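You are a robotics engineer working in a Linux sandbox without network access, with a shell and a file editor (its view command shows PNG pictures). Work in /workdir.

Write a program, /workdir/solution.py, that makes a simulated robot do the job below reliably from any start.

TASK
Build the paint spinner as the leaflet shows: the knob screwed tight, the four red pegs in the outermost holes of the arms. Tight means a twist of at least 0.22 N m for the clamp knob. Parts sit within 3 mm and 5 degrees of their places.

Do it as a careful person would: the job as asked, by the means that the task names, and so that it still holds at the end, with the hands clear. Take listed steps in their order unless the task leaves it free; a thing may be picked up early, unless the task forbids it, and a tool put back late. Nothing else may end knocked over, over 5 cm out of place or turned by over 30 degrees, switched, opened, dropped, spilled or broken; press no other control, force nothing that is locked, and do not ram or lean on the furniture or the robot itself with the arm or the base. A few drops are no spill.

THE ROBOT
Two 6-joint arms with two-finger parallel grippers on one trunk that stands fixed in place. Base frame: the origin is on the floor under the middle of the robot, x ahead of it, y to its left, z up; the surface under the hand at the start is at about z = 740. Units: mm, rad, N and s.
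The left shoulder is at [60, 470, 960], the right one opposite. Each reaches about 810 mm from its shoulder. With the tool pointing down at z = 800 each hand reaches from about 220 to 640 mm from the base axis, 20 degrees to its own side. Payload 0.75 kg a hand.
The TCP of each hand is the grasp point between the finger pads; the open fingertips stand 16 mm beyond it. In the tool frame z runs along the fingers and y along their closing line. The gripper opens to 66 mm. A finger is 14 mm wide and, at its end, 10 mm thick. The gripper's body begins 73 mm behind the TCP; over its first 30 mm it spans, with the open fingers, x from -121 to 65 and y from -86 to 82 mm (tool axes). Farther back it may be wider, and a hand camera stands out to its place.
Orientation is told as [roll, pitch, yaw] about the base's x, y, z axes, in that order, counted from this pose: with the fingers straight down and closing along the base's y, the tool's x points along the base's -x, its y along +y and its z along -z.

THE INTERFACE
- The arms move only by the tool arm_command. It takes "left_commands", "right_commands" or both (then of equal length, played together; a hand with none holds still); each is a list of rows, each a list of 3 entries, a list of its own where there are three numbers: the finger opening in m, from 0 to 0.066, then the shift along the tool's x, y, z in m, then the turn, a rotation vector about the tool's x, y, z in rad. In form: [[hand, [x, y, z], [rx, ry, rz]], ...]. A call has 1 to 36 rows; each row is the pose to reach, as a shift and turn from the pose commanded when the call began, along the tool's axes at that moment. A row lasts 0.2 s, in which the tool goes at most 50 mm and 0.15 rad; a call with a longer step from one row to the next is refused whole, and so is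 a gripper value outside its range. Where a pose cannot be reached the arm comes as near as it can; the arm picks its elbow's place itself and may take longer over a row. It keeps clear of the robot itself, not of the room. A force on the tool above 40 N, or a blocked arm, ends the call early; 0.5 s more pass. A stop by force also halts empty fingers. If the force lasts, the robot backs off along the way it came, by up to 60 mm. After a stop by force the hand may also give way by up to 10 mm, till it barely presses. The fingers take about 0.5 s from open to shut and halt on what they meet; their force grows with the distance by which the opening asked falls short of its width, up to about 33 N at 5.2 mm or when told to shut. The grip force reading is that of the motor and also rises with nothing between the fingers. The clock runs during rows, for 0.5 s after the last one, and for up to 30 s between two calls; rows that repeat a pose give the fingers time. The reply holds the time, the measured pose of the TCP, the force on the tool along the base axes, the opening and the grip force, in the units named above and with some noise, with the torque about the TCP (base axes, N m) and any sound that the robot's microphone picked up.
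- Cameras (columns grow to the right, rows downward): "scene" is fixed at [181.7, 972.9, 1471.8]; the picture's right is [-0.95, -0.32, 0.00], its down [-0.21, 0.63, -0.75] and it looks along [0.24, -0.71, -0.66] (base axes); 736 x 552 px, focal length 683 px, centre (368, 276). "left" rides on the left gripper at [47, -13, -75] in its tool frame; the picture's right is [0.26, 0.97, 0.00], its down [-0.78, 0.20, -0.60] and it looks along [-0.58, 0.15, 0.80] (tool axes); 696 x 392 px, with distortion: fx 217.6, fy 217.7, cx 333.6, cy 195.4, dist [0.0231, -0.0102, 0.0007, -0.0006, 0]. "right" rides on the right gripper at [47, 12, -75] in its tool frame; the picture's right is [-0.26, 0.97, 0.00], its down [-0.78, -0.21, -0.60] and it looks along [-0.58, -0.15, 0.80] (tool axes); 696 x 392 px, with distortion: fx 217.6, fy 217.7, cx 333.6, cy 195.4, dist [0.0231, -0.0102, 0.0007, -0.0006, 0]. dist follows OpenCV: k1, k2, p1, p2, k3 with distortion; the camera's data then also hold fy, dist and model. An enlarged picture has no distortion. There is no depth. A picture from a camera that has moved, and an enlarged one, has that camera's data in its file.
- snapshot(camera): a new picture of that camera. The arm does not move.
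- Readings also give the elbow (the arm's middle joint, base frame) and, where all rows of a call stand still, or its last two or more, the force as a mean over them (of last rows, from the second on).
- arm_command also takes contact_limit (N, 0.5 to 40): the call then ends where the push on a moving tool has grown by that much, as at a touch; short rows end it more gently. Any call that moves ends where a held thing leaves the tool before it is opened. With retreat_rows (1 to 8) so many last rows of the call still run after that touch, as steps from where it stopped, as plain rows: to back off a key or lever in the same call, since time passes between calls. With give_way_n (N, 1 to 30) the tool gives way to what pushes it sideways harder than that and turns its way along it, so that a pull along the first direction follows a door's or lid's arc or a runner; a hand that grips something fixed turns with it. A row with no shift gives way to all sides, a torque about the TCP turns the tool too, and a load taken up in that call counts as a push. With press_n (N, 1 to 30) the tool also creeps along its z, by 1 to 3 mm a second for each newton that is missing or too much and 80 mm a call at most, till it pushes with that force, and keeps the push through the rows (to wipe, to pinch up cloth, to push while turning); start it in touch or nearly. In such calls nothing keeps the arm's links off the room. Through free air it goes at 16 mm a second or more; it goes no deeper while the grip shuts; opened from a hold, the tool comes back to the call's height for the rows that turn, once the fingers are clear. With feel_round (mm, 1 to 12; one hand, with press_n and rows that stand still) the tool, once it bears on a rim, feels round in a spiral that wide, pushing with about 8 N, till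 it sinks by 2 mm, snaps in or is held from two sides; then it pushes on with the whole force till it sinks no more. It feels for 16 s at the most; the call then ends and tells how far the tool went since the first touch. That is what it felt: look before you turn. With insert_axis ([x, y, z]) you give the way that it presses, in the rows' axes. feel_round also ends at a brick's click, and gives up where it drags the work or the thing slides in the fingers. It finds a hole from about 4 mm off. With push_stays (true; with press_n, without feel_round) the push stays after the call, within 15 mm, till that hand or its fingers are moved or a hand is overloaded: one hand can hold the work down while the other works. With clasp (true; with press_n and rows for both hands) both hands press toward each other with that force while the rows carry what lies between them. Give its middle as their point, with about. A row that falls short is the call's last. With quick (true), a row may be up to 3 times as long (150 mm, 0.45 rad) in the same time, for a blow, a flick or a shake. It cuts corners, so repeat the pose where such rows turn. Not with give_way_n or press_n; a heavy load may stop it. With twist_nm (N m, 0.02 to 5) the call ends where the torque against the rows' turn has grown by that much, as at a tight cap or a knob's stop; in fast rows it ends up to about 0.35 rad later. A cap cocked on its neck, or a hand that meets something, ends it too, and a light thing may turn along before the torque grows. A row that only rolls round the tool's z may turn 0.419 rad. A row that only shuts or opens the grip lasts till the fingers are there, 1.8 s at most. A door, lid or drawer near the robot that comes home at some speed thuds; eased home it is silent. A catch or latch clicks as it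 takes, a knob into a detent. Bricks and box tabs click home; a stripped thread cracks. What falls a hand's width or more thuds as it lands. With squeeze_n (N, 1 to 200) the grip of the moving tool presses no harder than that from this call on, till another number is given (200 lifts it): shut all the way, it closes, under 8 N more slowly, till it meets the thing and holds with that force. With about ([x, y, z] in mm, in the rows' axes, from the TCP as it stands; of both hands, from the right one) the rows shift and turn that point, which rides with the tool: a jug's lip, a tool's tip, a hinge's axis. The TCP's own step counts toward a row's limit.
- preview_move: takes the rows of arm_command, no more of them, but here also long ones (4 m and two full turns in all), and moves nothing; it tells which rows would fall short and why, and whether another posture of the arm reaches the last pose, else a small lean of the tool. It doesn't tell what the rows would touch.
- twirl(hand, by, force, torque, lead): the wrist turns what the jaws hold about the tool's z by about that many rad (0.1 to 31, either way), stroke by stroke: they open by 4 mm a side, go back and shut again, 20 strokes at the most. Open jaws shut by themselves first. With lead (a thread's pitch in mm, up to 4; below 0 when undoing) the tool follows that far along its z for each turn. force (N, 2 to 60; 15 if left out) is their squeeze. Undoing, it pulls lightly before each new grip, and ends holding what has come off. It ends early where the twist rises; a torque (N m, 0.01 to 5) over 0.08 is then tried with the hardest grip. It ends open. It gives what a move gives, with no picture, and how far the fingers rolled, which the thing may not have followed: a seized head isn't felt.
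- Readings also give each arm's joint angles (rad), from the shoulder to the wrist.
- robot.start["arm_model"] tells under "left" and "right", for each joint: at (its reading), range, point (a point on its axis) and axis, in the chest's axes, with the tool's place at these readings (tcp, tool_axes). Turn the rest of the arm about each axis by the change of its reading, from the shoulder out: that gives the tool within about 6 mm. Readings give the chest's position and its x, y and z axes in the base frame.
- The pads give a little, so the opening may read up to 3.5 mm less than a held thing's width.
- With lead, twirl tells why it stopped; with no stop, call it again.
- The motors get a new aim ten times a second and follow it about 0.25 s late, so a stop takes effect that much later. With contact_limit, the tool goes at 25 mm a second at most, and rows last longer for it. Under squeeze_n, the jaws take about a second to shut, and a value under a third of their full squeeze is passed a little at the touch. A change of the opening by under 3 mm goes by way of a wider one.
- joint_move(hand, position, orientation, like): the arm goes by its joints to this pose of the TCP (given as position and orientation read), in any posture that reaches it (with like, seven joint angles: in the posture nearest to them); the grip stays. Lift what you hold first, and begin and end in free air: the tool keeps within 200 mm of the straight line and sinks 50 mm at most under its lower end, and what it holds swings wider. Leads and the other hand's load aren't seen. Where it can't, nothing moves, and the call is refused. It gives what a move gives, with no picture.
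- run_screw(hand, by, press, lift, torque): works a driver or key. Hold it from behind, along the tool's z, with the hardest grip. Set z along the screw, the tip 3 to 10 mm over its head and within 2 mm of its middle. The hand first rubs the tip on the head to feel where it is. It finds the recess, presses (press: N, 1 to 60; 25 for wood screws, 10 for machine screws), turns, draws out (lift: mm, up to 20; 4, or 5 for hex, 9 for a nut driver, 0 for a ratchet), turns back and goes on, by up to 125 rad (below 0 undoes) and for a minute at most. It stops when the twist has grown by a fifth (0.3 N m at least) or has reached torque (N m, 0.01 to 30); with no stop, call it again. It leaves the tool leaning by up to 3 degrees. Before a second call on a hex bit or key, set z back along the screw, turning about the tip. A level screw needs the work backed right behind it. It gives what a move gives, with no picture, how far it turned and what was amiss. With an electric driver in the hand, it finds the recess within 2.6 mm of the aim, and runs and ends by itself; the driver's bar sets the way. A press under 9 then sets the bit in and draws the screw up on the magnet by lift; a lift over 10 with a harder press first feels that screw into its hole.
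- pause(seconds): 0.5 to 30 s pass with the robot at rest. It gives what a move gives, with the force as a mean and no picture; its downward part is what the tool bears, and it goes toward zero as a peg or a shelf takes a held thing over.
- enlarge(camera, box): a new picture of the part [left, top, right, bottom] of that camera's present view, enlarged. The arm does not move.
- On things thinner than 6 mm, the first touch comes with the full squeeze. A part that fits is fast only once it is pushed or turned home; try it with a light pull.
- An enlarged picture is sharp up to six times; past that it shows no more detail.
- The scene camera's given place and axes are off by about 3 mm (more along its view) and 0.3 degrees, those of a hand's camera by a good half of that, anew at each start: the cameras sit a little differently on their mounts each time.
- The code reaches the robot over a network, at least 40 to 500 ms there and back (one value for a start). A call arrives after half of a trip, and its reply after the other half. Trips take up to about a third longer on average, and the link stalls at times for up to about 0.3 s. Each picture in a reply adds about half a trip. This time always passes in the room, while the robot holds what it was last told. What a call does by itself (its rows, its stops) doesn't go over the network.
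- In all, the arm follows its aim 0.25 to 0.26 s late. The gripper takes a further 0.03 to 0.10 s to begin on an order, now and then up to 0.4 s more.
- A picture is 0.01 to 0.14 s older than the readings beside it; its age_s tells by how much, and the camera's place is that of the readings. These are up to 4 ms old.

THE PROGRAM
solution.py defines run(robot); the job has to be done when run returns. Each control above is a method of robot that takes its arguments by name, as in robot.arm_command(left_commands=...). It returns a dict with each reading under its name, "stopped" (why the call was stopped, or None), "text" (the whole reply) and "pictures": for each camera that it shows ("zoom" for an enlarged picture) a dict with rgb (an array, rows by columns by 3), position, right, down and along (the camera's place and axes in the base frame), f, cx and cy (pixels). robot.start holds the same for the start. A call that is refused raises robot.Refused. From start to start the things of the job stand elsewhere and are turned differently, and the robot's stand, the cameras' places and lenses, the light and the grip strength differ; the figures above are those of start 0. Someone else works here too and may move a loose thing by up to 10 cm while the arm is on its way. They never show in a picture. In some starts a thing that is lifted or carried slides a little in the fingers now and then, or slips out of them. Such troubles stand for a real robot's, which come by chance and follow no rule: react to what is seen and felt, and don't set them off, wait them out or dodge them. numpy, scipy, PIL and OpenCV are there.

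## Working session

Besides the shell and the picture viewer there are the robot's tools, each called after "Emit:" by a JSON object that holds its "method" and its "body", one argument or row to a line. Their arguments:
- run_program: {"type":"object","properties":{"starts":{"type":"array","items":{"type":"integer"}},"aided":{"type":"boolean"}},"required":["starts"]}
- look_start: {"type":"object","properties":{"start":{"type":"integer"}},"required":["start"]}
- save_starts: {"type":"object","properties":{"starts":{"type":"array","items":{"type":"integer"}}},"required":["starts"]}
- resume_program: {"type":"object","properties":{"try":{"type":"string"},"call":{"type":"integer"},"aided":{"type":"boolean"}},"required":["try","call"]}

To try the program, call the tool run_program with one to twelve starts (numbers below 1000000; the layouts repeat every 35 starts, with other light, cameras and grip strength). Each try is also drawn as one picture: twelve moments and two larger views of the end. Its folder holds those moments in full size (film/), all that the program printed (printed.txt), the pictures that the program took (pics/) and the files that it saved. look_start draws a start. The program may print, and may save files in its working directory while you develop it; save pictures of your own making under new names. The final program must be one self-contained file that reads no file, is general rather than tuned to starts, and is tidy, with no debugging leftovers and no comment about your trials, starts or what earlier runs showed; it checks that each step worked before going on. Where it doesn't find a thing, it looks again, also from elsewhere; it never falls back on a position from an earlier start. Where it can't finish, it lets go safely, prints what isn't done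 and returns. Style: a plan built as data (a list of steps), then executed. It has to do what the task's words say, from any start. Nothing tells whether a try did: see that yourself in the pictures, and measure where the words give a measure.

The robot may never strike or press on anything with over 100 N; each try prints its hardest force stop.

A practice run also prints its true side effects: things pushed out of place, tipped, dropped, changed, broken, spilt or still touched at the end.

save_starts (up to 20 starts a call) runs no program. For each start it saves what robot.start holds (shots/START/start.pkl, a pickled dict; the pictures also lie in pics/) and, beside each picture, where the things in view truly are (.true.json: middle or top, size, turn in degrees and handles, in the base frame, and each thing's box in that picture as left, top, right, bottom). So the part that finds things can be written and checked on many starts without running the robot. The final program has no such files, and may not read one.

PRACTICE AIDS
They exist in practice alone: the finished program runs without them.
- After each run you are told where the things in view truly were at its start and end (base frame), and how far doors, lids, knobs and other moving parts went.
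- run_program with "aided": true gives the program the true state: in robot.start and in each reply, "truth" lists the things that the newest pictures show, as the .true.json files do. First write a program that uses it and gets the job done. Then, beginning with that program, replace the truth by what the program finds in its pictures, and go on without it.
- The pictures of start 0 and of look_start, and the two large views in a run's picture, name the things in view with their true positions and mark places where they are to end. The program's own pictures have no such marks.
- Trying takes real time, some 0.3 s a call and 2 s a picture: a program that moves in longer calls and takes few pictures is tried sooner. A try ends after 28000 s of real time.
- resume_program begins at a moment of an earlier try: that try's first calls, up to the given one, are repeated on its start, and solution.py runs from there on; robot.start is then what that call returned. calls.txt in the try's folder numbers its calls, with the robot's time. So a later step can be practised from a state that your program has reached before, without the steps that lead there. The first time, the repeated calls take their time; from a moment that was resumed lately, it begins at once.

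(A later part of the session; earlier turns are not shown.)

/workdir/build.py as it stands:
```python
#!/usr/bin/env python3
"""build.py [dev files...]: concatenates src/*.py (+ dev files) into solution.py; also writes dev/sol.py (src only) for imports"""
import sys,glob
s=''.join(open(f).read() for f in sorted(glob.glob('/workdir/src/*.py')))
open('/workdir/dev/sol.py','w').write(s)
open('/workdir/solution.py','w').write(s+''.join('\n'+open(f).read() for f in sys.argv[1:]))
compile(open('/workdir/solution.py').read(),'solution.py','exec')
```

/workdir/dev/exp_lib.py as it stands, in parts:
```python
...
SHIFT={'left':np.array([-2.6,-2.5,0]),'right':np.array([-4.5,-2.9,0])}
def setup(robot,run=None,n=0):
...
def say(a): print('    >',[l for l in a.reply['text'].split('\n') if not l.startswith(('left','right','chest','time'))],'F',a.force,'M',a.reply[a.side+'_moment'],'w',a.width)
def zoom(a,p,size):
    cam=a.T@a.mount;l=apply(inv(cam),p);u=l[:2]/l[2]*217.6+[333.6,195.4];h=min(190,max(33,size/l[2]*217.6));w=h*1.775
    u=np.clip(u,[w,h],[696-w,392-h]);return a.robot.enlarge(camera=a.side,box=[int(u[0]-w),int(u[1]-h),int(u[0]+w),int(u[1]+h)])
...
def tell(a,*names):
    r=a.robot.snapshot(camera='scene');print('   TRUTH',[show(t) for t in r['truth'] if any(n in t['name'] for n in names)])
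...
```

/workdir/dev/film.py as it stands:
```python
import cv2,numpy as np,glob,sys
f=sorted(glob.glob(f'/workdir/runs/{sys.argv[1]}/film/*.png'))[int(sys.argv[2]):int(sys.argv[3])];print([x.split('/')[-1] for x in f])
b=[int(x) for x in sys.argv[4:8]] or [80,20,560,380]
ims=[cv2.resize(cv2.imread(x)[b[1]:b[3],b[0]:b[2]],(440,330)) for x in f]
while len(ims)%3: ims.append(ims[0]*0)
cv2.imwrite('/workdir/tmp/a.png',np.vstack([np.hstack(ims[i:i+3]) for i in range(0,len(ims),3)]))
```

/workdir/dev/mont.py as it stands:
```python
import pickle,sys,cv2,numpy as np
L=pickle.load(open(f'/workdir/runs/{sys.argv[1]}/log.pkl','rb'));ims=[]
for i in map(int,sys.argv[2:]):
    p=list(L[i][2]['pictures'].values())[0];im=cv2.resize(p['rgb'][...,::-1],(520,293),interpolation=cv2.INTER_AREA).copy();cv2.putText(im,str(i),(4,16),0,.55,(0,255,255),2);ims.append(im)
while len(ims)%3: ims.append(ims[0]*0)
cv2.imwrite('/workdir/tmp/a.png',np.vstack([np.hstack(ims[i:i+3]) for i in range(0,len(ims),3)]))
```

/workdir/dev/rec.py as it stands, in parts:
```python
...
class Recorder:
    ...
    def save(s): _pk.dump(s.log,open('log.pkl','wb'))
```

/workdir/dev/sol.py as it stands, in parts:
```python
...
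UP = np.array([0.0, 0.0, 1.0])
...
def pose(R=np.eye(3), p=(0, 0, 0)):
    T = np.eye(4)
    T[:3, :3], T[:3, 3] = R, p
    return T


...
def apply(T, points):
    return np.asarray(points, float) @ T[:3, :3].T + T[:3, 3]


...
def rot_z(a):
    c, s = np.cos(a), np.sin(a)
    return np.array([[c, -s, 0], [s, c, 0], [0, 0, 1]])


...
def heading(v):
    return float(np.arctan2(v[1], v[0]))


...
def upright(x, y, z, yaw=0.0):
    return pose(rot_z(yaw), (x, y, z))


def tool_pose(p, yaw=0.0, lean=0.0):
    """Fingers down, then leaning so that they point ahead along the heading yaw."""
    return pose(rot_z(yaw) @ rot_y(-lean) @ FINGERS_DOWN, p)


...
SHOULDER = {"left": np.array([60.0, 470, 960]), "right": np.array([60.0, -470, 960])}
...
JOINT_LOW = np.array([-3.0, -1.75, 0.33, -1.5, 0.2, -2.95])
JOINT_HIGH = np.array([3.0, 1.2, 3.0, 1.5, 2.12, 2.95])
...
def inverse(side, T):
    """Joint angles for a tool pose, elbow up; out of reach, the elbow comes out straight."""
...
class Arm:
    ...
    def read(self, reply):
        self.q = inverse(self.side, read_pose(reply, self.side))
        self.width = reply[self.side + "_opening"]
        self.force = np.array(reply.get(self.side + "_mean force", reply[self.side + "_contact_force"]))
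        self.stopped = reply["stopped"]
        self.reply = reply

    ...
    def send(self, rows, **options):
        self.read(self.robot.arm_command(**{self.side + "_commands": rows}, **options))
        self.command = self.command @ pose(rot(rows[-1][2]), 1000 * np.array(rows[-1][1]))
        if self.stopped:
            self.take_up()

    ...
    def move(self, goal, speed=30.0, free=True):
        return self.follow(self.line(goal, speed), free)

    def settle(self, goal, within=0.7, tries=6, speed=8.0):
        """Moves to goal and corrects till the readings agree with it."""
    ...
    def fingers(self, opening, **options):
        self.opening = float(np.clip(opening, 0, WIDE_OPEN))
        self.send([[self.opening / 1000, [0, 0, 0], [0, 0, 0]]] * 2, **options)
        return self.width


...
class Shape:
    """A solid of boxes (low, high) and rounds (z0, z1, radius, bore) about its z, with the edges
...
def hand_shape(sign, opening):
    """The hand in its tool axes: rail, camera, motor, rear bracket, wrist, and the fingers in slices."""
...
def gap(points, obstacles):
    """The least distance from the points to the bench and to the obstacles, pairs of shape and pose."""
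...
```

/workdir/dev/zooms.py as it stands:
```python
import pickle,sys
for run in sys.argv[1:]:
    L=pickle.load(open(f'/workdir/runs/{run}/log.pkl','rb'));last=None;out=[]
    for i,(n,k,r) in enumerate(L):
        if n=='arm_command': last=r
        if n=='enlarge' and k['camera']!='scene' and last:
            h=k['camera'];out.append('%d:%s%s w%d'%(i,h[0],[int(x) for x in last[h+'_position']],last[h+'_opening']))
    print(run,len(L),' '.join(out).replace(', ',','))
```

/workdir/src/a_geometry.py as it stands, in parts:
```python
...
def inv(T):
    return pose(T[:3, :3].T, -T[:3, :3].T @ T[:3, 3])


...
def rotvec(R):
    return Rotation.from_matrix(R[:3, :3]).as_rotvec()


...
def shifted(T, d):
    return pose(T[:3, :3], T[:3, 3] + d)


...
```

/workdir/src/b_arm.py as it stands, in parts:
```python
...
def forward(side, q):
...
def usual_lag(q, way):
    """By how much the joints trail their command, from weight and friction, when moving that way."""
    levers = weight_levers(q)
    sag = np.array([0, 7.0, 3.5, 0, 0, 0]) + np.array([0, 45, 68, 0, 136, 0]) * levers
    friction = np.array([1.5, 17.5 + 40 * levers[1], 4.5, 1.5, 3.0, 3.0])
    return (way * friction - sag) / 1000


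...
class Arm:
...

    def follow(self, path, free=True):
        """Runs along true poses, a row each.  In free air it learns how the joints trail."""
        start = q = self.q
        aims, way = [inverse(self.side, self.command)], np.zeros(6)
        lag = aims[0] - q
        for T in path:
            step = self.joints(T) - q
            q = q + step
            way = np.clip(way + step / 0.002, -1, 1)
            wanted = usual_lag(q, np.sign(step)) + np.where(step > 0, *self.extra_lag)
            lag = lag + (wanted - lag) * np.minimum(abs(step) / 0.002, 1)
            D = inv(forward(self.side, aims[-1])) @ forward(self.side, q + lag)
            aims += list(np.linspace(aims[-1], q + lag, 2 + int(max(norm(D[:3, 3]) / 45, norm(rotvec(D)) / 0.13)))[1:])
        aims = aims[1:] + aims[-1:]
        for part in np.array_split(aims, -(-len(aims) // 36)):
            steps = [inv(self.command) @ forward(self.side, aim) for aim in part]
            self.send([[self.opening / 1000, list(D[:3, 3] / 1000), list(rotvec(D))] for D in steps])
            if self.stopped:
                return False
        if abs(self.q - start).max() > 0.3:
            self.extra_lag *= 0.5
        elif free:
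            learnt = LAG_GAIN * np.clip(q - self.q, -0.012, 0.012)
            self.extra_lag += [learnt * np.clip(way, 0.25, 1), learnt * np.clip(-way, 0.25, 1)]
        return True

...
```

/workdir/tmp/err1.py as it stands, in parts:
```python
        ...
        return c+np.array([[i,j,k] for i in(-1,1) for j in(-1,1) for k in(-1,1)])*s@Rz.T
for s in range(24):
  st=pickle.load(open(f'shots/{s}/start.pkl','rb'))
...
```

```bash
cd /workdir && cat > dev/brk.py <<'E'
import sys;sys.path.insert(0,'dev')
from sol import *
import time
np.set_printoptions(precision=1,suppress=True,linewidth=200)
BOWL=Shape(rounds=[(0,3,125,21),(0,84,125,122),(0,12,25,21)],spacing=20)
def reach(side,T,m=0):
    q=inverse(side,T);return np.all(q>JOINT_LOW+m) and np.all(q<JOINT_HIGH-m) and q[2]>.6
def search(C,half=1.5):
    C=np.array([*C,0.]);bowl=(BOWL,upright(C[0],C[1],768));H=hand_shape(-1,66);out=[]
    az0=heading(SHOULDER['right']-C)
    tw={y:[(hand_shape(1,44),tool_pose(C+UP*z,y+d)) for d in np.linspace(-half,half,13) for z in(848,)] for y in np.arange(-2.8,1.6,.4) if reach('left',tool_pose(C+UP*850,y-half)) and reach('left',tool_pose(C+UP*850,y+half))}
    for daz,r,lean,way in itertools.product((-.4,0,.4),(80,85,90),(.6,.7,.8),(-1,1)):
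        az=az0+daz;tip=C+r*rot_z(az)[:,0]+UP*820
        T=tool_pose(tip,az+np.pi,lean)@pose(rot_z(way*np.pi/2))@pose(p=(-2.5,-way*33,-16))
        if not reach('right',T): continue
        P=apply(T,H.skin);g=gap(P,[bowl])
        if g<3: continue
        y=max(tw,key=lambda y:gap(P,tw[y]));out.append((min(g,gap(P,tw[y])-6),g,gap(P,tw[y]),daz,r,lean,way,y,inverse('right',T)[2]))
    out.sort(reverse=True);return out
if __name__=='__main__':
  for C in((418,199),):
    t=time.time();o=search(C);print(C,len(o),time.time()-t);print(np.round(o[:12],2).tolist())
E
python3 dev/brk.py | sed 's/\], /\n/g'
```

```text
(418, 199) 40 37.657270193099976
[[4.5, 8.23, 10.5, -0.4, 85.0, 0.7, -1.0, 0.4, 1.14
[4.5, 8.23, 10.5, 0.0, 85.0, 0.7, -1.0, 0.8, 1.34
[4.5, 8.23, 10.5, 0.4, 85.0, 0.7, -1.0, 1.2, 1.16
[4.48, 4.48, 19.94, 0.4, 85.0, 0.8, 1.0, 1.2, 1.22
[4.48, 4.48, 20.37, 0.4, 85.0, 0.8, -1.0, 1.2, 1.24
[4.48, 4.48, 20.15, -0.4, 85.0, 0.8, 1.0, 0.8, 1.24
[4.48, 4.48, 20.37, -0.4, 85.0, 0.8, -1.0, 0.4, 1.22
[4.01, 8.23, 10.01, -0.4, 85.0, 0.7, 1.0, 0.8, 1.16
[4.01, 8.23, 10.01, 0.0, 85.0, 0.7, 1.0, 1.2, 1.34
[3.9, 8.23, 9.9, 0.4, 85.0, 0.7, 1.0, 1.2, 1.14
[3.85, 3.85, 15.33, -0.4, 90.0, 0.7, -1.0, 0.4, 1.17
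[3.85, 3.85, 15.33, 0.4, 90.0, 0.7, -1.0, 1.2, 1.19]]
```

```bash
cd /workdir && cat > dev/exp_p5.py <<'E'
def run(robot):
    robot=Recorder(robot)
    try:
        A=setup(robot,'019_start22',377);L,R=A['left'],A['right'];S=SHIFT['left'];SR=SHIFT['right'];C=np.array([418,198.5,0])
        tell(L,'knob','hub');az=np.radians(-112);way=-1
        B=tool_pose(C+SR+85*rot_z(az)[:,0]+UP*820,az+np.pi,.72)@pose(rot_z(way*np.pi/2))@pose(p=(-2.5,-way*33,-16))
        R.fingers(66);R.move(shifted(B,UP*90+150*rot_z(az)[:,0]));R.move(shifted(B,UP*90+30*rot_z(az)[:,0]));say(R);R.settle(shifted(B,UP*40),tries=2);R.settle(B,1.0,3,5);say(R);print(R.T[:3,3]-B[:3,3])
        robot.snapshot(camera='right');tell(L,'knob','hub')
        L.move(shifted(L.T,-UP*1),3,free=False);say(L);print('q6',L.q[5]);G=L.T
        def roll(by,dz=0,**o):
            n=int(np.ceil(abs(by)/.3));q=L.q[5];L.send([[L.opening/1000,[0,0,dz/1000*k/n],[0,0,by*k/n]] for k in range(1,n+1)],**o);return L.q[5]-q
        tot=0
        for k in range(16):
            t=L.reply['time_s'];d=roll(1.5-L.q[5],.5,twist_nm=.15);tot+=d
            print(k,'rolled %.2f tot %.1f'%(d,tot),L.T[:3,3]-G[:3,3],'R',R.T[:3,3]-B[:3,3],L.reply['right_contact_force'],L.reply['right_position']);say(L)
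            if k%2==0 or L.stopped: tell(L,'knob','hub')
            if L.stopped: print(L.reply['text']);break
            L.fingers(44);roll(-1.5-L.q[5]);L.fingers(0)
        for tw in(.2,.3,.4):
            L.fingers(44);roll(-.5-L.q[5]);L.fingers(0);m=L.reply['left_moment'];q=L.q[5]
            L.send([[0,[0,0,0],[0,0,.04*k]] for k in range(1,31)],twist_nm=tw);print('tw',tw,'rolled',L.q[5]-q,m,L.stopped,L.reply['right_contact_force'],L.reply['right_position']);say(L);tell(L,'knob','hub')
        L.fingers(50);L.move(shifted(L.T,UP*60),10);R.move(shifted(B,UP*60),8);R.move(shifted(B,UP*90+150*rot_z(az)[:,0]));R.move(tool_pose((300,-400,1000)));tell(L,'knob','hub','bowl','blue','orange');zoom(L,C+UP*840,50)
    finally: robot.save()
E
./build.py dev/rec.py dev/cal22.py dev/exp_lib.py dev/exp_p5.py
```

```text
(no output)
```

Emit:
{"method": "resume_program", "body": {
  "try": "019_start22",
  "call": 377,
  "aided": true
}}

```text
start 22: the program ran to its end; ended at 750 s after 41 calls; force stops 0; side effects: none; picture: runs/021_start22/film.png
truly, at the start (base frame, mm): spinner foot middle [418.0, 199.0, 777.0], turned 79.0 degrees; splash bowl middle [448.0, 453.0, 788.0], turned -88.0 degrees; ball bearing middle [292.0, 62.0, 751.0], turned 134.0 degrees; spinner hub middle [291.0, -19.0, 772.0], turned -11.0 degrees; blue spinner arm middle [470.0, -222.0, 750.0], turned 164.0 degrees; orange spinner arm middle [444.0, -16.0, 752.0], turned 87.0 degrees; carrier peg middle [358.0, 89.0, 766.0], turned -129.0 degrees; carrier peg middle [565.0, 208.0, 766.0], turned 136.0 degrees; carrier peg middle [321.0, -201.0, 766.0], turned -136.0 degrees; carrier peg middle [592.0, 96.0, 766.0], turned -140.0 degrees; clamp knob middle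 [271.0, -100.0, 755.0], turned 126.0 degrees; peg holder middle [551.0, -44.0, 753.0], turned -90.0 degrees; spinner board middle [448.0, 247.0, 743.0], turned -90.0 degrees
truly, at the end (base frame, mm): splash bowl middle [419.0, 198.0, 810.0], turned -84.0 degrees; spinner hub middle [419.0, 199.0, 812.0], turned -16.0 degrees; blue spinner arm middle [419.0, 199.0, 822.0], turned -17.0 degrees; orange spinner arm middle [419.0, 199.0, 822.0], turned 75.0 degrees; carrier peg middle [300.0, 300.0, 766.0], turned -130.0 degrees; carrier peg middle [321.0, -201.0, 766.0], turned -136.0 degrees; carrier peg middle [592.0, 96.0, 766.0], turned -140.0 degrees; clamp knob middle [419.0, 199.0, 843.0], turned 136.0 degrees; spinner board middle [448.0, 247.0, 743.0], turned -90.0 degrees; teal t-shirt middle [300.0, -595.0, 762.0]; peg holder middle [552.0, -44.0, 753.0], turned -90.0 degrees; spinner leaflet middle [748.0, 202.0, 873.0], turned -89.0 degrees
1.7 -10.7] R [-1.2 -0.7 -3.1] [-1.8, -2.3, 0.5] [373.2, 87.2, 819.0]
    > ['stopped in row 10 (left hand): the torque grew by the amount asked; the commanded pose is now the measured one'] F [ 1.  -1.6  1. ] M [-0.02, 0.01, -0.07] w 32.1
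   TRUTH [('spinner hub', [419.0, 199.0, 813.0], -15.0, 1, [786.0, 840.0]), ('clamp knob', [420.0, 199.0, 844.0], -36.0, 1, [835.0, 854.0])]
time_s: 687.3
left_position: [419.6, 197.0, 844.0]
left_orientation: [0.01, 0.009, -1.829]
left_contact_force: [1.0, -1.6, 1.0]
left_moment: [-0.02, 0.01, -0.07]
left_opening: 32.1
left_grasp_force: 27.8
left_joint angles: [0.654, 0.485, 0.0, 1.623, -0.014, 1.026, -1.169]
left_elbow: [210.6, 352.3, 1196.5]
right_position: [373.2, 87.2, 819.0]
right_orientation: [-0.751, -0.049, 2.7]
right_contact_force: [-1.8, -2.3, 0.5]
right_moment: [0.12, -0.06, -0.07]
right_opening: 66.0
right_grasp_force: 0.0
right_joint angles: [1.026, 0.784, 0.0, 1.372, 0.419, 0.262, -2.021]
right_elbow: [192.3, -252.2, 1130.9]
left joints allow a turn about the tool's z of: [1.92, -4.189]
chest position: [-0.2, -0.0, 960.0]
chest axes: [[1.0, 0.0, 0.0], [0.0, 1.0, 0.0], [0.0, 0.0, 1.0]]
stopped in row 10 (left hand): the torque grew by the amount asked; the commanded pose is now the measured one
tw 0.2 rolled 1.1912336897129356 [0.13, 0.14, -0.01] None [-1.4, 0.3, -1.0] [371.6, 88.9, 819.8]
    > [] F [-1.4 -0.1  0.3] M [-0.13, -0.05, 0.11] w 32.9
   TRUTH [('spinner hub', [419.0, 199.0, 813.0], -18.0, 1, [786.0, 840.0]), ('clamp knob', [419.0, 199.0, 844.0], -103.0, 1, [835.0, 853.0])]
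tw 0.3 rolled 1.1859029728762245 [-0.05, -0.14, -0.03] None [-1.2, 0.0, -0.3] [373.2, 87.9, 820.0]
    > [] F [ 1.4 -1.7  0.5] M [-0.06, 0.05, 0.06] w 33.3
   TRUTH [('spinner hub', [418.0, 199.0, 813.0], -16.0, 1, [786.0, 839.0]), ('clamp knob', [419.0, 199.0, 843.0], -170.0, 1, [834.0, 853.0])]
tw 0.4 rolled 1.1799337594524375 [0.08, 0.24, 0.04] None [-1.8, 0.2, 0.3] [370.4, 89.3, 820.0]
    > [] F [ 1.4 -1.6  0.5] M [-0.06, 0.02, 0.2] w 33.0
   TRUTH [('spinner hub', [419.0, 199.0, 813.0], -19.0, 0, [786.0, 840.0]), ('clamp knob', [419.0, 199.0, 843.0], 134.0, 1, [834.0, 853.0])]
   TRUTH [('splash bowl', [419.0, 198.0, 810.0], -84.0, 0, [768.0, 852.0]), ('spinner hub', [419.0, 199.0, 812.0], -16.0, 0, [786.0, 839.0]), ('blue spinner arm', [419.0, 199.0, 822.0], -17.0, 0, [816.0, 828.0]), ('orange spinner arm', [419.0, 199.0, 822.0], 75.0, 0, [816.0, 828.0]), ('clamp knob', [419.0, 199.0, 843.0], 136.0, 0, [834.0, 852.0])]
```

```bash
cd /workdir && head -22 runs/021_start22/printed.txt | cut -c1-330; python3 dev/film.py 021_start22 6 12 200 0 660 345
```

```text
   TRUTH [('spinner hub', [418.0, 198.0, 812.0], 23.0, 0, [786.0, 839.0]), ('clamp knob', [419.0, 198.0, 844.0], -155.0, 0, [835.0, 854.0])]
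    > [] F [-4.5 -6.1  0.3] M [0.16, -0.07, -0.08] w 66.0
    > [] F [ 0.3  0.6 -3.9] M [0.1, -0.05, -0.07] w 66.0
[-1.2 -0.7 -3.1]
   TRUTH [('spinner hub', [419.0, 198.0, 812.0], 23.0, 0, [786.0, 839.0]), ('clamp knob', [419.0, 198.0, 844.0], -155.0, 0, [835.0, 853.0])]
    > [] F [-2.7  0.8 14.2] M [0.07, 0.13, 0.04] w 33.0
q6 -0.09781727719709919
0 rolled 1.58 tot 1.6 [-1.1 -0.2 -0.5] R [-1.2 -0.7 -3.1] [0.7, 1.3, -3.7] [374.6, 85.2, 815.6]
    > [] F [-4.3  3.3 12.4] M [-0.09, 0.11, 0.08] w 33.0
   TRUTH [('spinner hub', [419.0, 198.0, 812.0], 23.0, 0, [786.0, 839.0]), ('clamp knob', [419.0, 198.0, 844.0], 114.0, 0, [835.0, 853.0])]
1 rolled 2.66 tot 4.2 [  0.3   1.7 -10.7] R [-1.2 -0.7 -3.1] [-1.8, -2.3, 0.5] [373.2, 87.2, 819.0]
    > ['stopped in row 10 (left hand): the torque grew by the amount asked; the commanded pose is now the measured one'] F [ 1.  -1.6  1. ] M [-0.02, 0.01, -0.07] w 32.1
   TRUTH [('spinner hub', [419.0, 199.0, 813.0], -15.0, 1, [786.0, 840.0]), ('clamp knob', [420.0, 199.0, 844.0], -36.0, 1, [835.0, 854.0])]
time_s: 687.3
left_position: [419.6, 197.0, 844.0]
left_orientation: [0.01, 0.009, -1.829]
left_contact_force: [1.0, -1.6, 1.0]
left_moment: [-0.02, 0.01, -0.07]
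left_opening: 32.1
left_grasp_force: 27.8
left_joint angles: [0.654, 0.485, 0.0, 1.623, -0.014, 1.026, -1.169]
left_elbow: [210.6, 352.3, 1196.5]
['06_688s.png', '07_705s.png', '08_717s.png', '09_732s.png', '10_749s.png', '11_750s.png']
```

View /workdir/tmp/a.png

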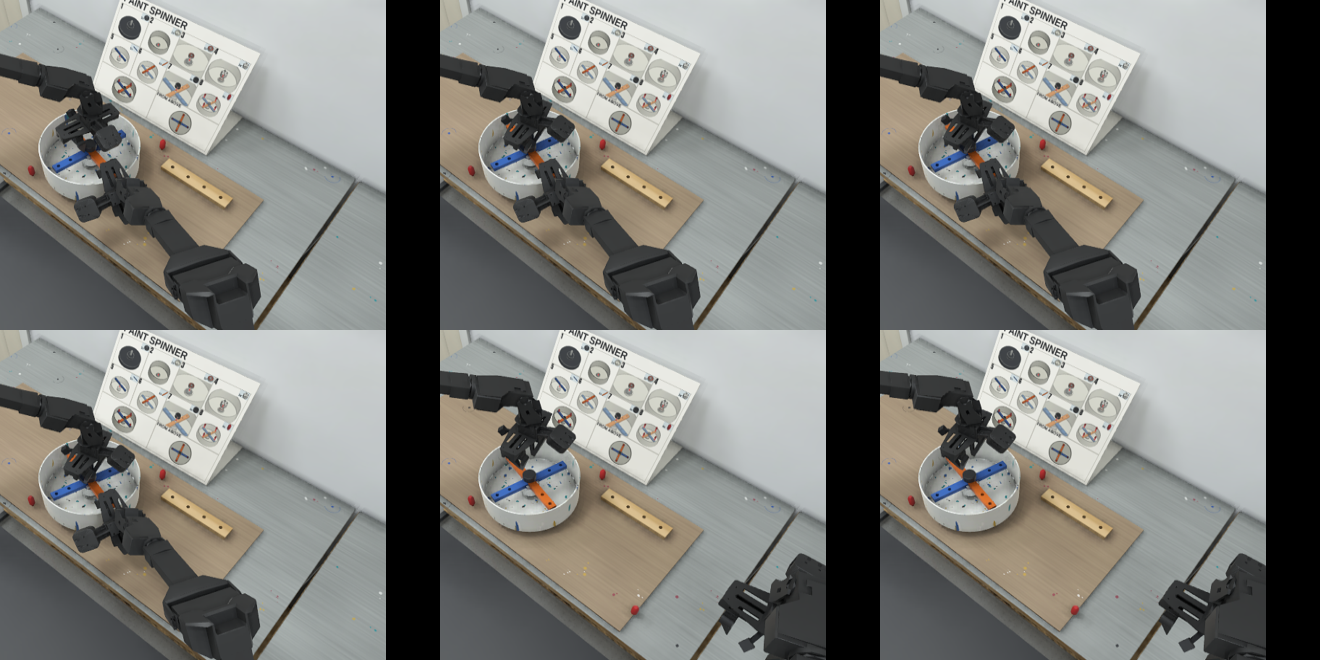

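```bash
cd /workdir && python3 - <<'E'
s=open('dev/exp_p5.py').read()
a=s.index("        L.move(shifted(L.T,-UP*1)");b=s.index("        L.fingers(50);L.move")
s=s[:a]+'''        def roll(by,dz=0,step=.25,**o):
            n=int(np.ceil(abs(by)/step));q=L.q[5];L.send([[L.opening/1000,[0,0,dz/1000*k/n],[0,0,by*k/n]] for k in range(1,n+1)],**o);return L.q[5]-q
        def kn():
            r=robot.snapshot(camera='scene');return [(t['centre'][2],t['yaw'],t['foot_top_z']) for t in r['truth'] if 'knob' in t['name'] or 'hub' in t['name']]
        G=L.T;G[2,3]=850
        tot=roll(1.5-L.q[5]);L.move(shifted(L.T,UP*1),3);L.fingers(44);L.settle(G,tries=4);G=L.T
        for k in range(18):
            roll(-1.5-L.q[5],step=.4);L.fingers(0,squeeze_n=15);m=L.reply['left_moment'][2]
            d=roll(1.5-L.q[5],twist_nm=.2);tot+=d
            print(k,'rolled %.2f tot %.1f'%(d,tot),L.T[:3,3]-G[:3,3],L.force,'M',m,L.reply['left_moment'][2],L.reply['left_grasp_force'],L.reply['right_position'],L.reply['time_s'],(L.stopped or '')[:20],kn() if k%3==0 or L.stopped else '')
            L.fingers(44)
            if d<2.5 and tot>20: break
        L.settle(G,tries=3)
        for tw in(.2,.3,.4):
            L.fingers(44);L.settle(G,tries=2);L.fingers(0,squeeze_n=200);m=L.reply['left_moment'][2]
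            d=roll(1,step=.03,twist_nm=tw);print('tw',tw,'rolled',d,m,L.reply['left_moment'][2],L.stopped,L.reply['right_contact_force'],L.reply['right_position'],kn())
        for k in range(6):
            d=roll(.03,step=.03);L.read(robot.pause(seconds=.5));print('  step',d,L.reply['left_moment'],L.reply['right_contact_force'],L.reply['right_position'],[l for l in L.reply['text'].split('\\n') if not l.startswith(('left','right','chest','time'))])
        roll(-.1,step=.05);print(kn())
'''+s[b:]
open('dev/exp_p5.py','w').write(s)
E
./build.py dev/rec.py dev/cal22.py dev/exp_lib.py dev/exp_p5.py
```

```text
(no output)
```

Emit:
{"method": "resume_program", "body": {
  "try": "019_start22",
  "call": 377,
  "aided": true
}}

```text
start 22: the program ran to its end; ended at 961 s after 143 calls; force stops 0; side effects: none; picture: runs/022_start22/film.png
truly, at the start (base frame, mm): spinner foot middle [418.0, 199.0, 777.0], turned 79.0 degrees; splash bowl middle [448.0, 453.0, 788.0], turned -88.0 degrees; ball bearing middle [292.0, 62.0, 751.0], turned 134.0 degrees; spinner hub middle [291.0, -19.0, 772.0], turned -11.0 degrees; blue spinner arm middle [470.0, -222.0, 750.0], turned 164.0 degrees; orange spinner arm middle [444.0, -16.0, 752.0], turned 87.0 degrees; carrier peg middle [358.0, 89.0, 766.0], turned -129.0 degrees; carrier peg middle [565.0, 208.0, 766.0], turned 136.0 degrees; carrier peg middle [321.0, -201.0, 766.0], turned -136.0 degrees; carrier peg middle [592.0, 96.0, 766.0], turned -140.0 degrees; clamp knob middle [271.0, -100.0, 755.0], turned 126.0 degrees; peg holder middle [551.0, -44.0, 753.0], turned -90.0 degrees; spinner board middle [448.0, 247.0, 743.0], turned -90.0 degrees
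truly, at the end (base frame, mm): splash bowl middle [419.0, 198.0, 810.0], turned -84.0 degrees; spinner hub middle [418.0, 198.0, 812.0], turned 95.0 degrees; blue spinner arm middle [418.0, 198.0, 822.0], turned 95.0 degrees; orange spinner arm middle [418.0, 198.0, 822.0], turned -176.0 degrees; carrier peg middle [300.0, 300.0, 766.0], turned -130.0 degrees; carrier peg middle [321.0, -201.0, 766.0], turned -136.0 degrees; carrier peg middle [592.0, 96.0, 766.0], turned -140.0 degrees; clamp knob middle [418.0, 198.0, 843.0], turned 133.0 degrees; spinner board middle [448.0, 246.0, 743.0], turned -90.0 degrees; teal t-shirt middle [300.0, -595.0, 762.0]; peg holder middle [552.0, -44.0, 753.0], turned -90.0 degrees; spinner leaflet middle [748.0, 202.0, 873.0], turned -89.0 degrees
[(813.0, -48.0, [786.0, 840.0]), (844.0, -127.0, [834.0, 853.0])]
10 rolled 2.99 tot 34.0 [0.3 1.6 4.3] [ 0.5 -2.   1. ] M 0.02 0.0 13.5 [371.8, 90.4, 826.4] 793.9  
11 rolled 2.99 tot 37.0 [-0.1  1.4  4.2] [-2.6  1.   0.6] M 0.0 0.05 13.9 [371.8, 90.3, 826.5] 803.2  
12 rolled 2.99 tot 40.0 [-0.3  1.7  4. ] [-1.5  1.8  0.5] M 0.02 0.02 13.5 [373.5, 89.5, 826.6] 812.0  [(813.0, -124.0, [786.0, 840.0]), (844.0, 78.0, [834.0, 853.0])]
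13 rolled 2.99 tot 43.0 [0.1 1.6 4.2] [-1.6  0.2  0.5] M -0.02 -0.04 13.1 [373.9, 89.1, 826.6] 821.6  
14 rolled 2.99 tot 46.0 [0.5 1.3 4.6] [ 1.3 -1.4  0.4] M 0.02 -0.02 13.9 [373.9, 89.1, 826.6] 830.9  
15 rolled 2.98 tot 49.0 [-0.1  0.8  4.6] [-0.2 -0.1  0.4] M -0.01 -0.01 13.8 [373.0, 89.7, 826.5] 839.9  [(813.0, 136.0, [786.0, 839.0]), (843.0, -77.0, [834.0, 852.0])]
16 rolled 2.99 tot 52.0 [0.  1.2 4.3] [-2.8  1.1  0.7] M 0.01 0.03 13.7 [373.4, 89.3, 826.5] 849.3  
17 rolled 2.83 tot 54.8 [0.4 1.4 4.5] [ 1.1 -1.2  0.8] M -0.01 -0.09 13.6 [371.7, 90.3, 826.3] 858.5 stopped in row 13 (l [(813.0, -156.0, [786.0, 839.0]), (843.0, -50.0, [834.0, 852.0])]
tw 0.2 rolled 0.9913797941653344 -0.03 0.03 None [-0.4, 0.8, 0.7] [371.6, 90.5, 826.5] [(812.0, 159.0, [786.0, 839.0]), (843.0, -107.0, [834.0, 852.0])]
tw 0.3 rolled 0.9977108866704754 0.0 0.03 None [-0.7, 0.5, -0.3] [371.5, 90.5, 826.4] [(813.0, 102.0, [786.0, 840.0]), (843.0, -164.0, [834.0, 852.0])]
tw 0.4 rolled 1.0012261063460406 0.0 0.04 None [0.4, 0.5, 0.4] [371.5, 90.4, 826.3] [(812.0, 96.0, [786.0, 839.0]), (843.0, 138.0, [834.0, 852.0])]
  step 0.025304603479042953 [0.15, 0.12, -0.02] [-0.5, 0.7, 0.1] [371.5, 90.4, 826.3] []
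  step 0.032724973151085024 [-0.15, -0.17, 0.05] [0.7, -0.7, -0.2] [371.5, 90.4, 826.3] []
  step 0.029412804053224773 [0.1, 0.05, -0.01] [0.0, 0.1, -0.2] [371.5, 90.4, 826.3] []
  step 0.02580659259473639 [0.09, 0.02, 0.0] [-0.4, 0.2, -0.5] [371.5, 90.4, 826.3] []
  step 0.032301689733504224 [0.12, 0.07, -0.02] [0.9, 0.6, -0.6] [371.5, 90.4, 826.3] []
  step 0.020983217598176118 [0.01, 0.0, -0.01] [0.1, 0.8, -0.2] [371.5, 90.4, 826.3] []
[(812.0, 94.0, [786.0, 839.0]), (843.0, 133.0, [834.0, 852.0])]
   TRUTH [('splash bowl', [419.0, 198.0, 810.0], -84.0, 0, [768.0, 852.0]), ('spinner hub', [418.0, 198.0, 812.0], 95.0, 0, [786.0, 839.0]), ('blue spinner arm', [418.0, 198.0, 822.0], 95.0, 0, [816.0, 828.0]), ('orange spinner arm', [418.0, 198.0, 822.0], -176.0, 0, [816.0, 828.0]), ('clamp knob', [418.0, 198.0, 843.0], 133.0, 0, [834.0, 852.0])]
```

```bash
cd /workdir && head -22 runs/022_start22/printed.txt | cut -c1-230
```

```text
   TRUTH [('spinner hub', [418.0, 198.0, 812.0], 23.0, 0, [786.0, 839.0]), ('clamp knob', [419.0, 198.0, 844.0], -155.0, 0, [835.0, 854.0])]
    > [] F [-4.5 -6.1  0.3] M [0.15, -0.07, -0.08] w 66.0
    > [] F [ 1.7  3.  -3.1] M [-0.08, 0.08, 0.03] w 66.0
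[-0.9  0.3 -1.8]
   TRUTH [('spinner hub', [419.0, 198.0, 812.0], 23.0, 0, [786.0, 839.0]), ('clamp knob', [419.0, 198.0, 844.0], -155.0, 0, [835.0, 853.0])]
0 rolled 2.98 tot 4.6 [0.  1.4 1.3] [ 3.7 -2.4 -0.2] M -0.01 0.06 14.2 [376.2, 86.8, 823.1] 698.7  [(813.0, -13.0, [786.0, 840.0]), (844.0, -51.0, [835.0, 853.0])]
1 rolled 2.98 tot 7.6 [-0.2  1.4  3. ] [-0.1 -0.4  0.1] M -0.01 0.02 13.8 [376.7, 86.9, 824.8] 707.8  
2 rolled 2.77 tot 10.3 [-0.1  1.1  3.8] [-0.3  0.3  0.9] M 0.01 -0.24 13.3 [377.7, 87.1, 826.5] 717.0 stopped in row 13 (l [(813.0, 17.0, [786.0, 839.0]), (844.0, -19.0, [835.0, 853.0])]
3 rolled 3.00 tot 13.3 [0.1 1.5 3.9] [-0.1 -0.6  0.7] M -0.01 -0.03 14.1 [377.1, 87.7, 826.7] 726.2  [(813.0, -148.0, [786.0, 839.0]), (844.0, 169.0, [835.0, 853.0])]
4 rolled 2.78 tot 16.1 [-0.4  1.2  3.9] [-0.3 -0.5 -0.1] M 0.02 -0.04 13.4 [374.3, 88.9, 826.7] 736.0 stopped in row 13 (l [(813.0, 58.0, [786.0, 839.0]), (844.0, 10.0, [835.0, 853.0])]
5 rolled 2.99 tot 19.1 [-0.2  1.6  3.9] [ 1.9 -3.2  2.3] M 0.01 0.02 14.0 [373.7, 89.4, 826.7] 745.6  
6 rolled 2.99 tot 22.1 [0.3 1.6 4.4] [ 1.9 -1.5  1.7] M -0.02 0.02 14.0 [373.2, 89.7, 826.7] 755.4  [(813.0, 77.0, [786.0, 840.0]), (844.0, 27.0, [834.0, 853.0])]
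7 rolled 2.98 tot 25.1 [0.2 1.7 4.3] [-2.   1.2  0.6] M 0.03 -0.03 13.6 [373.0, 89.8, 826.6] 765.7  
8 rolled 2.99 tot 28.1 [0.2 1.6 4.2] [ 1.9 -2.1 -0.1] M 0.0 0.01 13.4 [373.5, 89.5, 826.7] 774.9  
9 rolled 2.98 tot 31.0 [-0.1  1.4  4.3] [-1.   0.3  0.6] M 0.0 0.05 14.4 [373.2, 89.6, 826.7] 783.7  [(813.0, -48.0, [786.0, 840.0]), (844.0, -127.0, [834.0, 853.0])]
10 rolled 2.99 tot 34.0 [0.3 1.6 4.3] [ 0.5 -2.   1. ] M 0.02 0.0 13.5 [371.8, 90.4, 826.4] 793.9  
11 rolled 2.99 tot 37.0 [-0.1  1.4  4.2] [-2.6  1.   0.6] M 0.0 0.05 13.9 [371.8, 90.3, 826.5] 803.2  
12 rolled 2.99 tot 40.0 [-0.3  1.7  4. ] [-1.5  1.8  0.5] M 0.02 0.02 13.5 [373.5, 89.5, 826.6] 812.0  [(813.0, -124.0, [786.0, 840.0]), (844.0, 78.0, [834.0, 853.0])]
13 rolled 2.99 tot 43.0 [0.1 1.6 4.2] [-1.6  0.2  0.5] M -0.02 -0.04 13.1 [373.9, 89.1, 826.6] 821.6  
14 rolled 2.99 tot 46.0 [0.5 1.3 4.6] [ 1.3 -1.4  0.4] M 0.02 -0.02 13.9 [373.9, 89.1, 826.6] 830.9  
15 rolled 2.98 tot 49.0 [-0.1  0.8  4.6] [-0.2 -0.1  0.4] M -0.01 -0.01 13.8 [373.0, 89.7, 826.5] 839.9  [(813.0, 136.0, [786.0, 839.0]), (843.0, -77.0, [834.0, 852.0])]
16 rolled 2.99 tot 52.0 [0.  1.2 4.3] [-2.8  1.1  0.7] M 0.01 0.03 13.7 [373.4, 89.3, 826.5] 849.3  
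```

```bash
cd /workdir && python3 - <<'E'
s=open('src/b_arm.py').read()
s=s.replace('''        aims = aims[1:] + aims[-1:]
        for part in np.array_split(aims, -(-len(aims) // 36)):
            steps = [inv(self.command) @ forward(self.side, aim) for aim in part]
            self.send([[self.opening / 1000, list(D[:3, 3] / 1000), list(rotvec(D))] for D in steps])
            if self.stopped:
                return False
''','''        if not self.aim(aims[1:] + aims[-1:]):
            return False
''')
s=s.replace('''    def follow(self, path, free=True):''','''    def aim(self, joint_rows):
        """Commands these joint angles, a row each; tells whether it ran to the end."""
        for part in np.array_split(joint_rows, -(-len(joint_rows) // 36)):
            moves = [inv(self.command) @ forward(self.side, q) for q in part]
            self.send([[self.opening / 1000, list(D[:3, 3] / 1000), list(rotvec(D))] for D in moves])
            if self.stopped:
                return False
        return True

    def relax(self):
        """Aims at the middle of the joints' play, so that the tool neither presses nor creeps off."""
        self.aim([self.q + usual_lag(self.q, 0) + self.extra_lag.mean(0)] * 2)

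    def follow(self, path, free=True):''')
open('src/b_arm.py','w').write(s)
s=open('dev/exp_p5.py').read()
s=s.replace("85*rot_z(az)[:,0]+UP*820,az+np.pi,.72","84*rot_z(az)[:,0]+UP*816,az+np.pi,.67").replace("R.settle(B,1.0,3,5);","R.settle(B,1.0,3,5);print(R.T[:3,3]-B[:3,3]);R.relax();")
s=s.replace("G[2,3]=850","G[2,3]=852").replace("L.settle(G,tries=4);G=L.T","L.settle(G,tries=4);L.relax();print(L.T[:3,3]-G[:3,3])").replace("1.5-L.q[5]","1.2-L.q[5]").replace("d<2.5 and tot>20","d<2 and tot>20").replace("range(18)","range(24)")
s=s.replace("            L.fingers(44)\n            if d<","""            L.fingers(44);R.read(L.reply)
            if abs(R.T[2,3]-B[2,3])>2: R.aim([inverse('right',shifted(R.command,UP*.5*(B[2,3]-R.T[2,3])))]*2);print('   brake',R.T[:3,3]-B[:3,3])
            if d<""")
s=s.replace("L.settle(G,tries=2);L.fingers(0,squeeze_n=200)","L.settle(G,tries=2);L.relax();L.fingers(0,squeeze_n=200)")
open('dev/exp_p5.py','w').write(s)
E
./build.py dev/rec.py dev/cal22.py dev/exp_lib.py dev/exp_p5.py
```

```text
(no output)
```

Emit:
{"method": "resume_program", "body": {
  "try": "019_start22",
  "call": 377,
  "aided": true
}}

```text
start 22: the program ran to its end; ended at 911 s after 135 calls; force stops 0; side effects: none; picture: runs/023_start22/film.png
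truly, at the start (base frame, mm): spinner foot middle [418.0, 199.0, 777.0], turned 79.0 degrees; splash bowl middle [448.0, 453.0, 788.0], turned -88.0 degrees; ball bearing middle [292.0, 62.0, 751.0], turned 134.0 degrees; spinner hub middle [291.0, -19.0, 772.0], turned -11.0 degrees; blue spinner arm middle [470.0, -222.0, 750.0], turned 164.0 degrees; orange spinner arm middle [444.0, -16.0, 752.0], turned 87.0 degrees; carrier peg middle [358.0, 89.0, 766.0], turned -129.0 degrees; carrier peg middle [565.0, 208.0, 766.0], turned 136.0 degrees; carrier peg middle [321.0, -201.0, 766.0], turned -136.0 degrees; carrier peg middle [592.0, 96.0, 766.0], turned -140.0 degrees; clamp knob middle [271.0, -100.0, 755.0], turned 126.0 degrees; peg holder middle [551.0, -44.0, 753.0], turned -90.0 degrees; spinner board middle [448.0, 247.0, 743.0], turned -90.0 degrees
truly, at the end (base frame, mm): splash bowl middle [418.0, 198.0, 810.0], turned -84.0 degrees; spinner hub middle [418.0, 198.0, 812.0], turned -32.0 degrees; blue spinner arm middle [418.0, 198.0, 822.0], turned -32.0 degrees; orange spinner arm middle [418.0, 198.0, 822.0], turned 59.0 degrees; carrier peg middle [300.0, 300.0, 766.0], turned -130.0 degrees; carrier peg middle [321.0, -201.0, 766.0], turned -136.0 degrees; carrier peg middle [592.0, 96.0, 766.0], turned -140.0 degrees; clamp knob middle [418.0, 198.0, 837.0], turned 127.0 degrees; spinner board middle [448.0, 246.0, 743.0], turned -90.0 degrees; teal t-shirt middle [300.0, -595.0, 762.0]; peg holder middle [552.0, -44.0, 753.0], turned -90.0 degrees; spinner leaflet middle [748.0, 202.0, 873.0], turned -89.0 degrees
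 rolled 2.39 tot 27.6 [-1.3  2.2 -3.7] [1.2 0.7 0.3] M 0.0 0.03 13.4 [371.9, 86.7, 813.2] 783.9  
11 rolled 2.38 tot 29.9 [-1.3  2.1 -3.5] [ 2.1 -0.5  0.2] M 0.02 0.03 13.6 [371.9, 86.7, 813.3] 792.3  
12 rolled 2.39 tot 32.3 [-1.4  2.  -4.2] [ 0.3  1.3 -0.3] M 0.03 0.02 12.8 [371.9, 86.7, 813.3] 800.4  [(813.0, -15.0, [786.0, 840.0]), (838.0, 156.0, [829.0, 848.0])]
13 rolled 2.38 tot 34.7 [-1.3  1.8 -3.8] [1.1 1.1 0.3] M 0.01 0.06 14.0 [371.9, 86.7, 813.4] 809.2  
14 rolled 2.38 tot 37.1 [-1.4  1.2 -3.6] [ 3.7 -2.  -0.2] M 0.02 0.1 13.4 [371.9, 86.7, 813.4] 817.5  
15 rolled 1.77 tot 38.9 [-1.3  2.  -4.3] [ 0.7 -0.8  2.1] M 0.05 -0.01 14.0 [367.4, 89.2, 813.5] 825.5 stopped in row 9 (le [(813.0, -13.0, [786.0, 839.0]), (837.0, 155.0, [828.0, 846.0])]
tw 0.2 rolled 0.22613437663239228 -0.05 -0.01 stopped in row 9 (left hand): the torque grew by the amount asked; the commanded pose is now the measured one [-1.0, -1.4, 0.0] [364.3, 90.3, 813.4] [(813.0, -22.0, [786.0, 839.0]), (837.0, 146.0, [828.0, 846.0])]
tw 0.3 rolled 0.39366040168413396 0.03 0.04 stopped in row 15 (left hand): the torque grew by the amount asked; the commanded pose is now the measured one [-1.0, -1.1, 0.5] [357.8, 94.0, 813.3] [(813.0, -28.0, [786.0, 840.0]), (837.0, 138.0, [828.0, 847.0])]
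tw 0.4 rolled 0.6023091544270024 0.03 -0.07 stopped in row 23 (left hand): the torque grew by the amount asked; the commanded pose is now the measured one [-0.4, -0.8, -0.7] [350.1, 98.3, 813.6] [(813.0, -33.0, [785.0, 841.0]), (838.0, 128.0, [828.0, 848.0])]
  step 0.009456028510821224 [-0.18, -0.07, 0.12] [-1.0, -0.2, 0.1] [349.9, 98.5, 813.8] []
  step 0.014130745019357072 [0.03, 0.24, 0.24] [-0.8, 0.6, -0.6] [349.0, 99.0, 813.9] []
  step 0.016979616463027813 [-0.17, -0.07, 0.3] [-0.9, 1.3, -0.1] [347.2, 100.0, 814.0] []
  step 0.01810652320502726 [-0.12, -0.02, 0.37] [-0.9, 1.1, -0.2] [346.0, 101.0, 814.2] []
  step 0.022138907392675877 [-0.13, -0.01, 0.45] [-1.5, 2.5, -1.0] [345.1, 101.3, 814.4] []
  step 0.019137560041179502 [-0.1, 0.04, 0.48] [-2.2, 2.2, 0.3] [344.5, 101.7, 814.5] []
[(813.0, -35.0, [785.0, 842.0]), (838.0, 124.0, [828.0, 848.0])]
   TRUTH [('splash bowl', [418.0, 198.0, 810.0], -84.0, 0, [768.0, 852.0]), ('spinner hub', [418.0, 198.0, 812.0], -32.0, 0, [786.0, 839.0]), ('blue spinner arm', [418.0, 198.0, 822.0], -32.0, 0, [816.0, 828.0]), ('orange spinner arm', [418.0, 198.0, 822.0], 59.0, 0, [816.0, 828.0]), ('clamp knob', [418.0, 198.0, 837.0], 127.0, 0, [828.0, 846.0])]
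```

```bash
cd /workdir && head -24 runs/023_start22/printed.txt | cut -c1-230
```

```text
   TRUTH [('spinner hub', [418.0, 198.0, 812.0], 23.0, 0, [786.0, 839.0]), ('clamp knob', [419.0, 198.0, 844.0], -155.0, 0, [835.0, 854.0])]
    > [] F [-4.5 -6.3  0.2] M [0.16, -0.06, -0.07] w 66.0
[-2.  -0.5 -3.4]
    > [] F [ 3.5  3.8 -0.1] M [-0.14, 0.1, 0.01] w 66.0
[-1.9 -0.5 -3.3]
   TRUTH [('spinner hub', [419.0, 198.0, 812.0], 23.0, 0, [786.0, 839.0]), ('clamp knob', [419.0, 198.0, 844.0], -155.0, 0, [835.0, 853.0])]
[-1.8  0.7 -2.1]
0 rolled 2.39 tot 3.7 [-1.3  1.4 -2.6] [ 3.2 -1.2 -0.3] M 0.02 0.02 13.2 [372.1, 85.8, 810.6] 698.2  [(813.0, -15.0, [786.0, 839.0]), (844.0, -5.0, [835.0, 853.0])]
   brake [-2.  -0.2 -2.3]
1 rolled 2.40 tot 6.1 [-1.2  1.4 -3.2] [ 3.7 -2.   0.7] M -0.03 -0.01 13.0 [372.1, 86.1, 811.6] 708.1  
2 rolled 2.39 tot 8.5 [-1.5  2.1 -3.8] [2.7 0.5 0.3] M 0.0 0.03 13.5 [372.2, 86.2, 812.0] 716.5  
3 rolled 2.38 tot 10.8 [-1.5  2.  -3.4] [ 0.8 -0.4 -0.1] M 0.04 0.01 13.1 [372.0, 86.5, 812.2] 724.5  [(813.0, -15.0, [786.0, 839.0]), (843.0, -56.0, [833.0, 852.0])]
4 rolled 2.39 tot 13.2 [-1.3  1.6 -3.5] [ 2.5 -1.   0. ] M 0.01 0.02 13.5 [371.9, 86.6, 812.5] 733.4  
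5 rolled 2.40 tot 15.6 [-1.3  1.7 -3.8] [ 3.5 -1.2  0.8] M -0.04 0.02 13.3 [371.9, 86.7, 812.6] 741.3  
6 rolled 2.38 tot 18.0 [-1.4  2.2 -3.5] [ 4.  -1.8 -0.2] M -0.01 0.01 13.7 [371.9, 86.6, 812.8] 749.7  [(813.0, -15.0, [786.0, 839.0]), (841.0, -106.0, [832.0, 850.0])]
7 rolled 2.38 tot 20.4 [-1.1  1.9 -3.6] [0.2 0.1 0.5] M 0.04 0.0 12.8 [371.9, 86.6, 812.9] 758.6  
8 rolled 2.39 tot 22.8 [-1.3  1.6 -3.7] [ 2.1 -1.1  0.1] M 0.01 0.01 13.8 [371.9, 86.6, 813.0] 766.8  
9 rolled 2.39 tot 25.2 [-1.2  2.5 -3.7] [0.8 1.5 0.8] M 0.03 0.1 13.2 [371.9, 86.7, 813.1] 775.1  [(813.0, -15.0, [786.0, 839.0]), (840.0, -155.0, [831.0, 849.0])]
10 rolled 2.39 tot 27.6 [-1.3  2.2 -3.7] [1.2 0.7 0.3] M 0.0 0.03 13.4 [371.9, 86.7, 813.2] 783.9  
11 rolled 2.38 tot 29.9 [-1.3  2.1 -3.5] [ 2.1 -0.5  0.2] M 0.02 0.03 13.6 [371.9, 86.7, 813.3] 792.3  
12 rolled 2.39 tot 32.3 [-1.4  2.  -4.2] [ 0.3  1.3 -0.3] M 0.03 0.02 12.8 [371.9, 86.7, 813.3] 800.4  [(813.0, -15.0, [786.0, 840.0]), (838.0, 156.0, [829.0, 848.0])]
13 rolled 2.38 tot 34.7 [-1.3  1.8 -3.8] [1.1 1.1 0.3] M 0.01 0.06 14.0 [371.9, 86.7, 813.4] 809.2  
14 rolled 2.38 tot 37.1 [-1.4  1.2 -3.6] [ 3.7 -2.  -0.2] M 0.02 0.1 13.4 [371.9, 86.7, 813.4] 817.5  
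15 rolled 1.77 tot 38.9 [-1.3  2.  -4.3] [ 0.7 -0.8  2.1] M 0.05 -0.01 14.0 [367.4, 89.2, 813.5] 825.5 stopped in row 9 (le [(813.0, -13.0, [786.0, 839.0]), (837.0, 155.0, [828.0, 846.0])]
```

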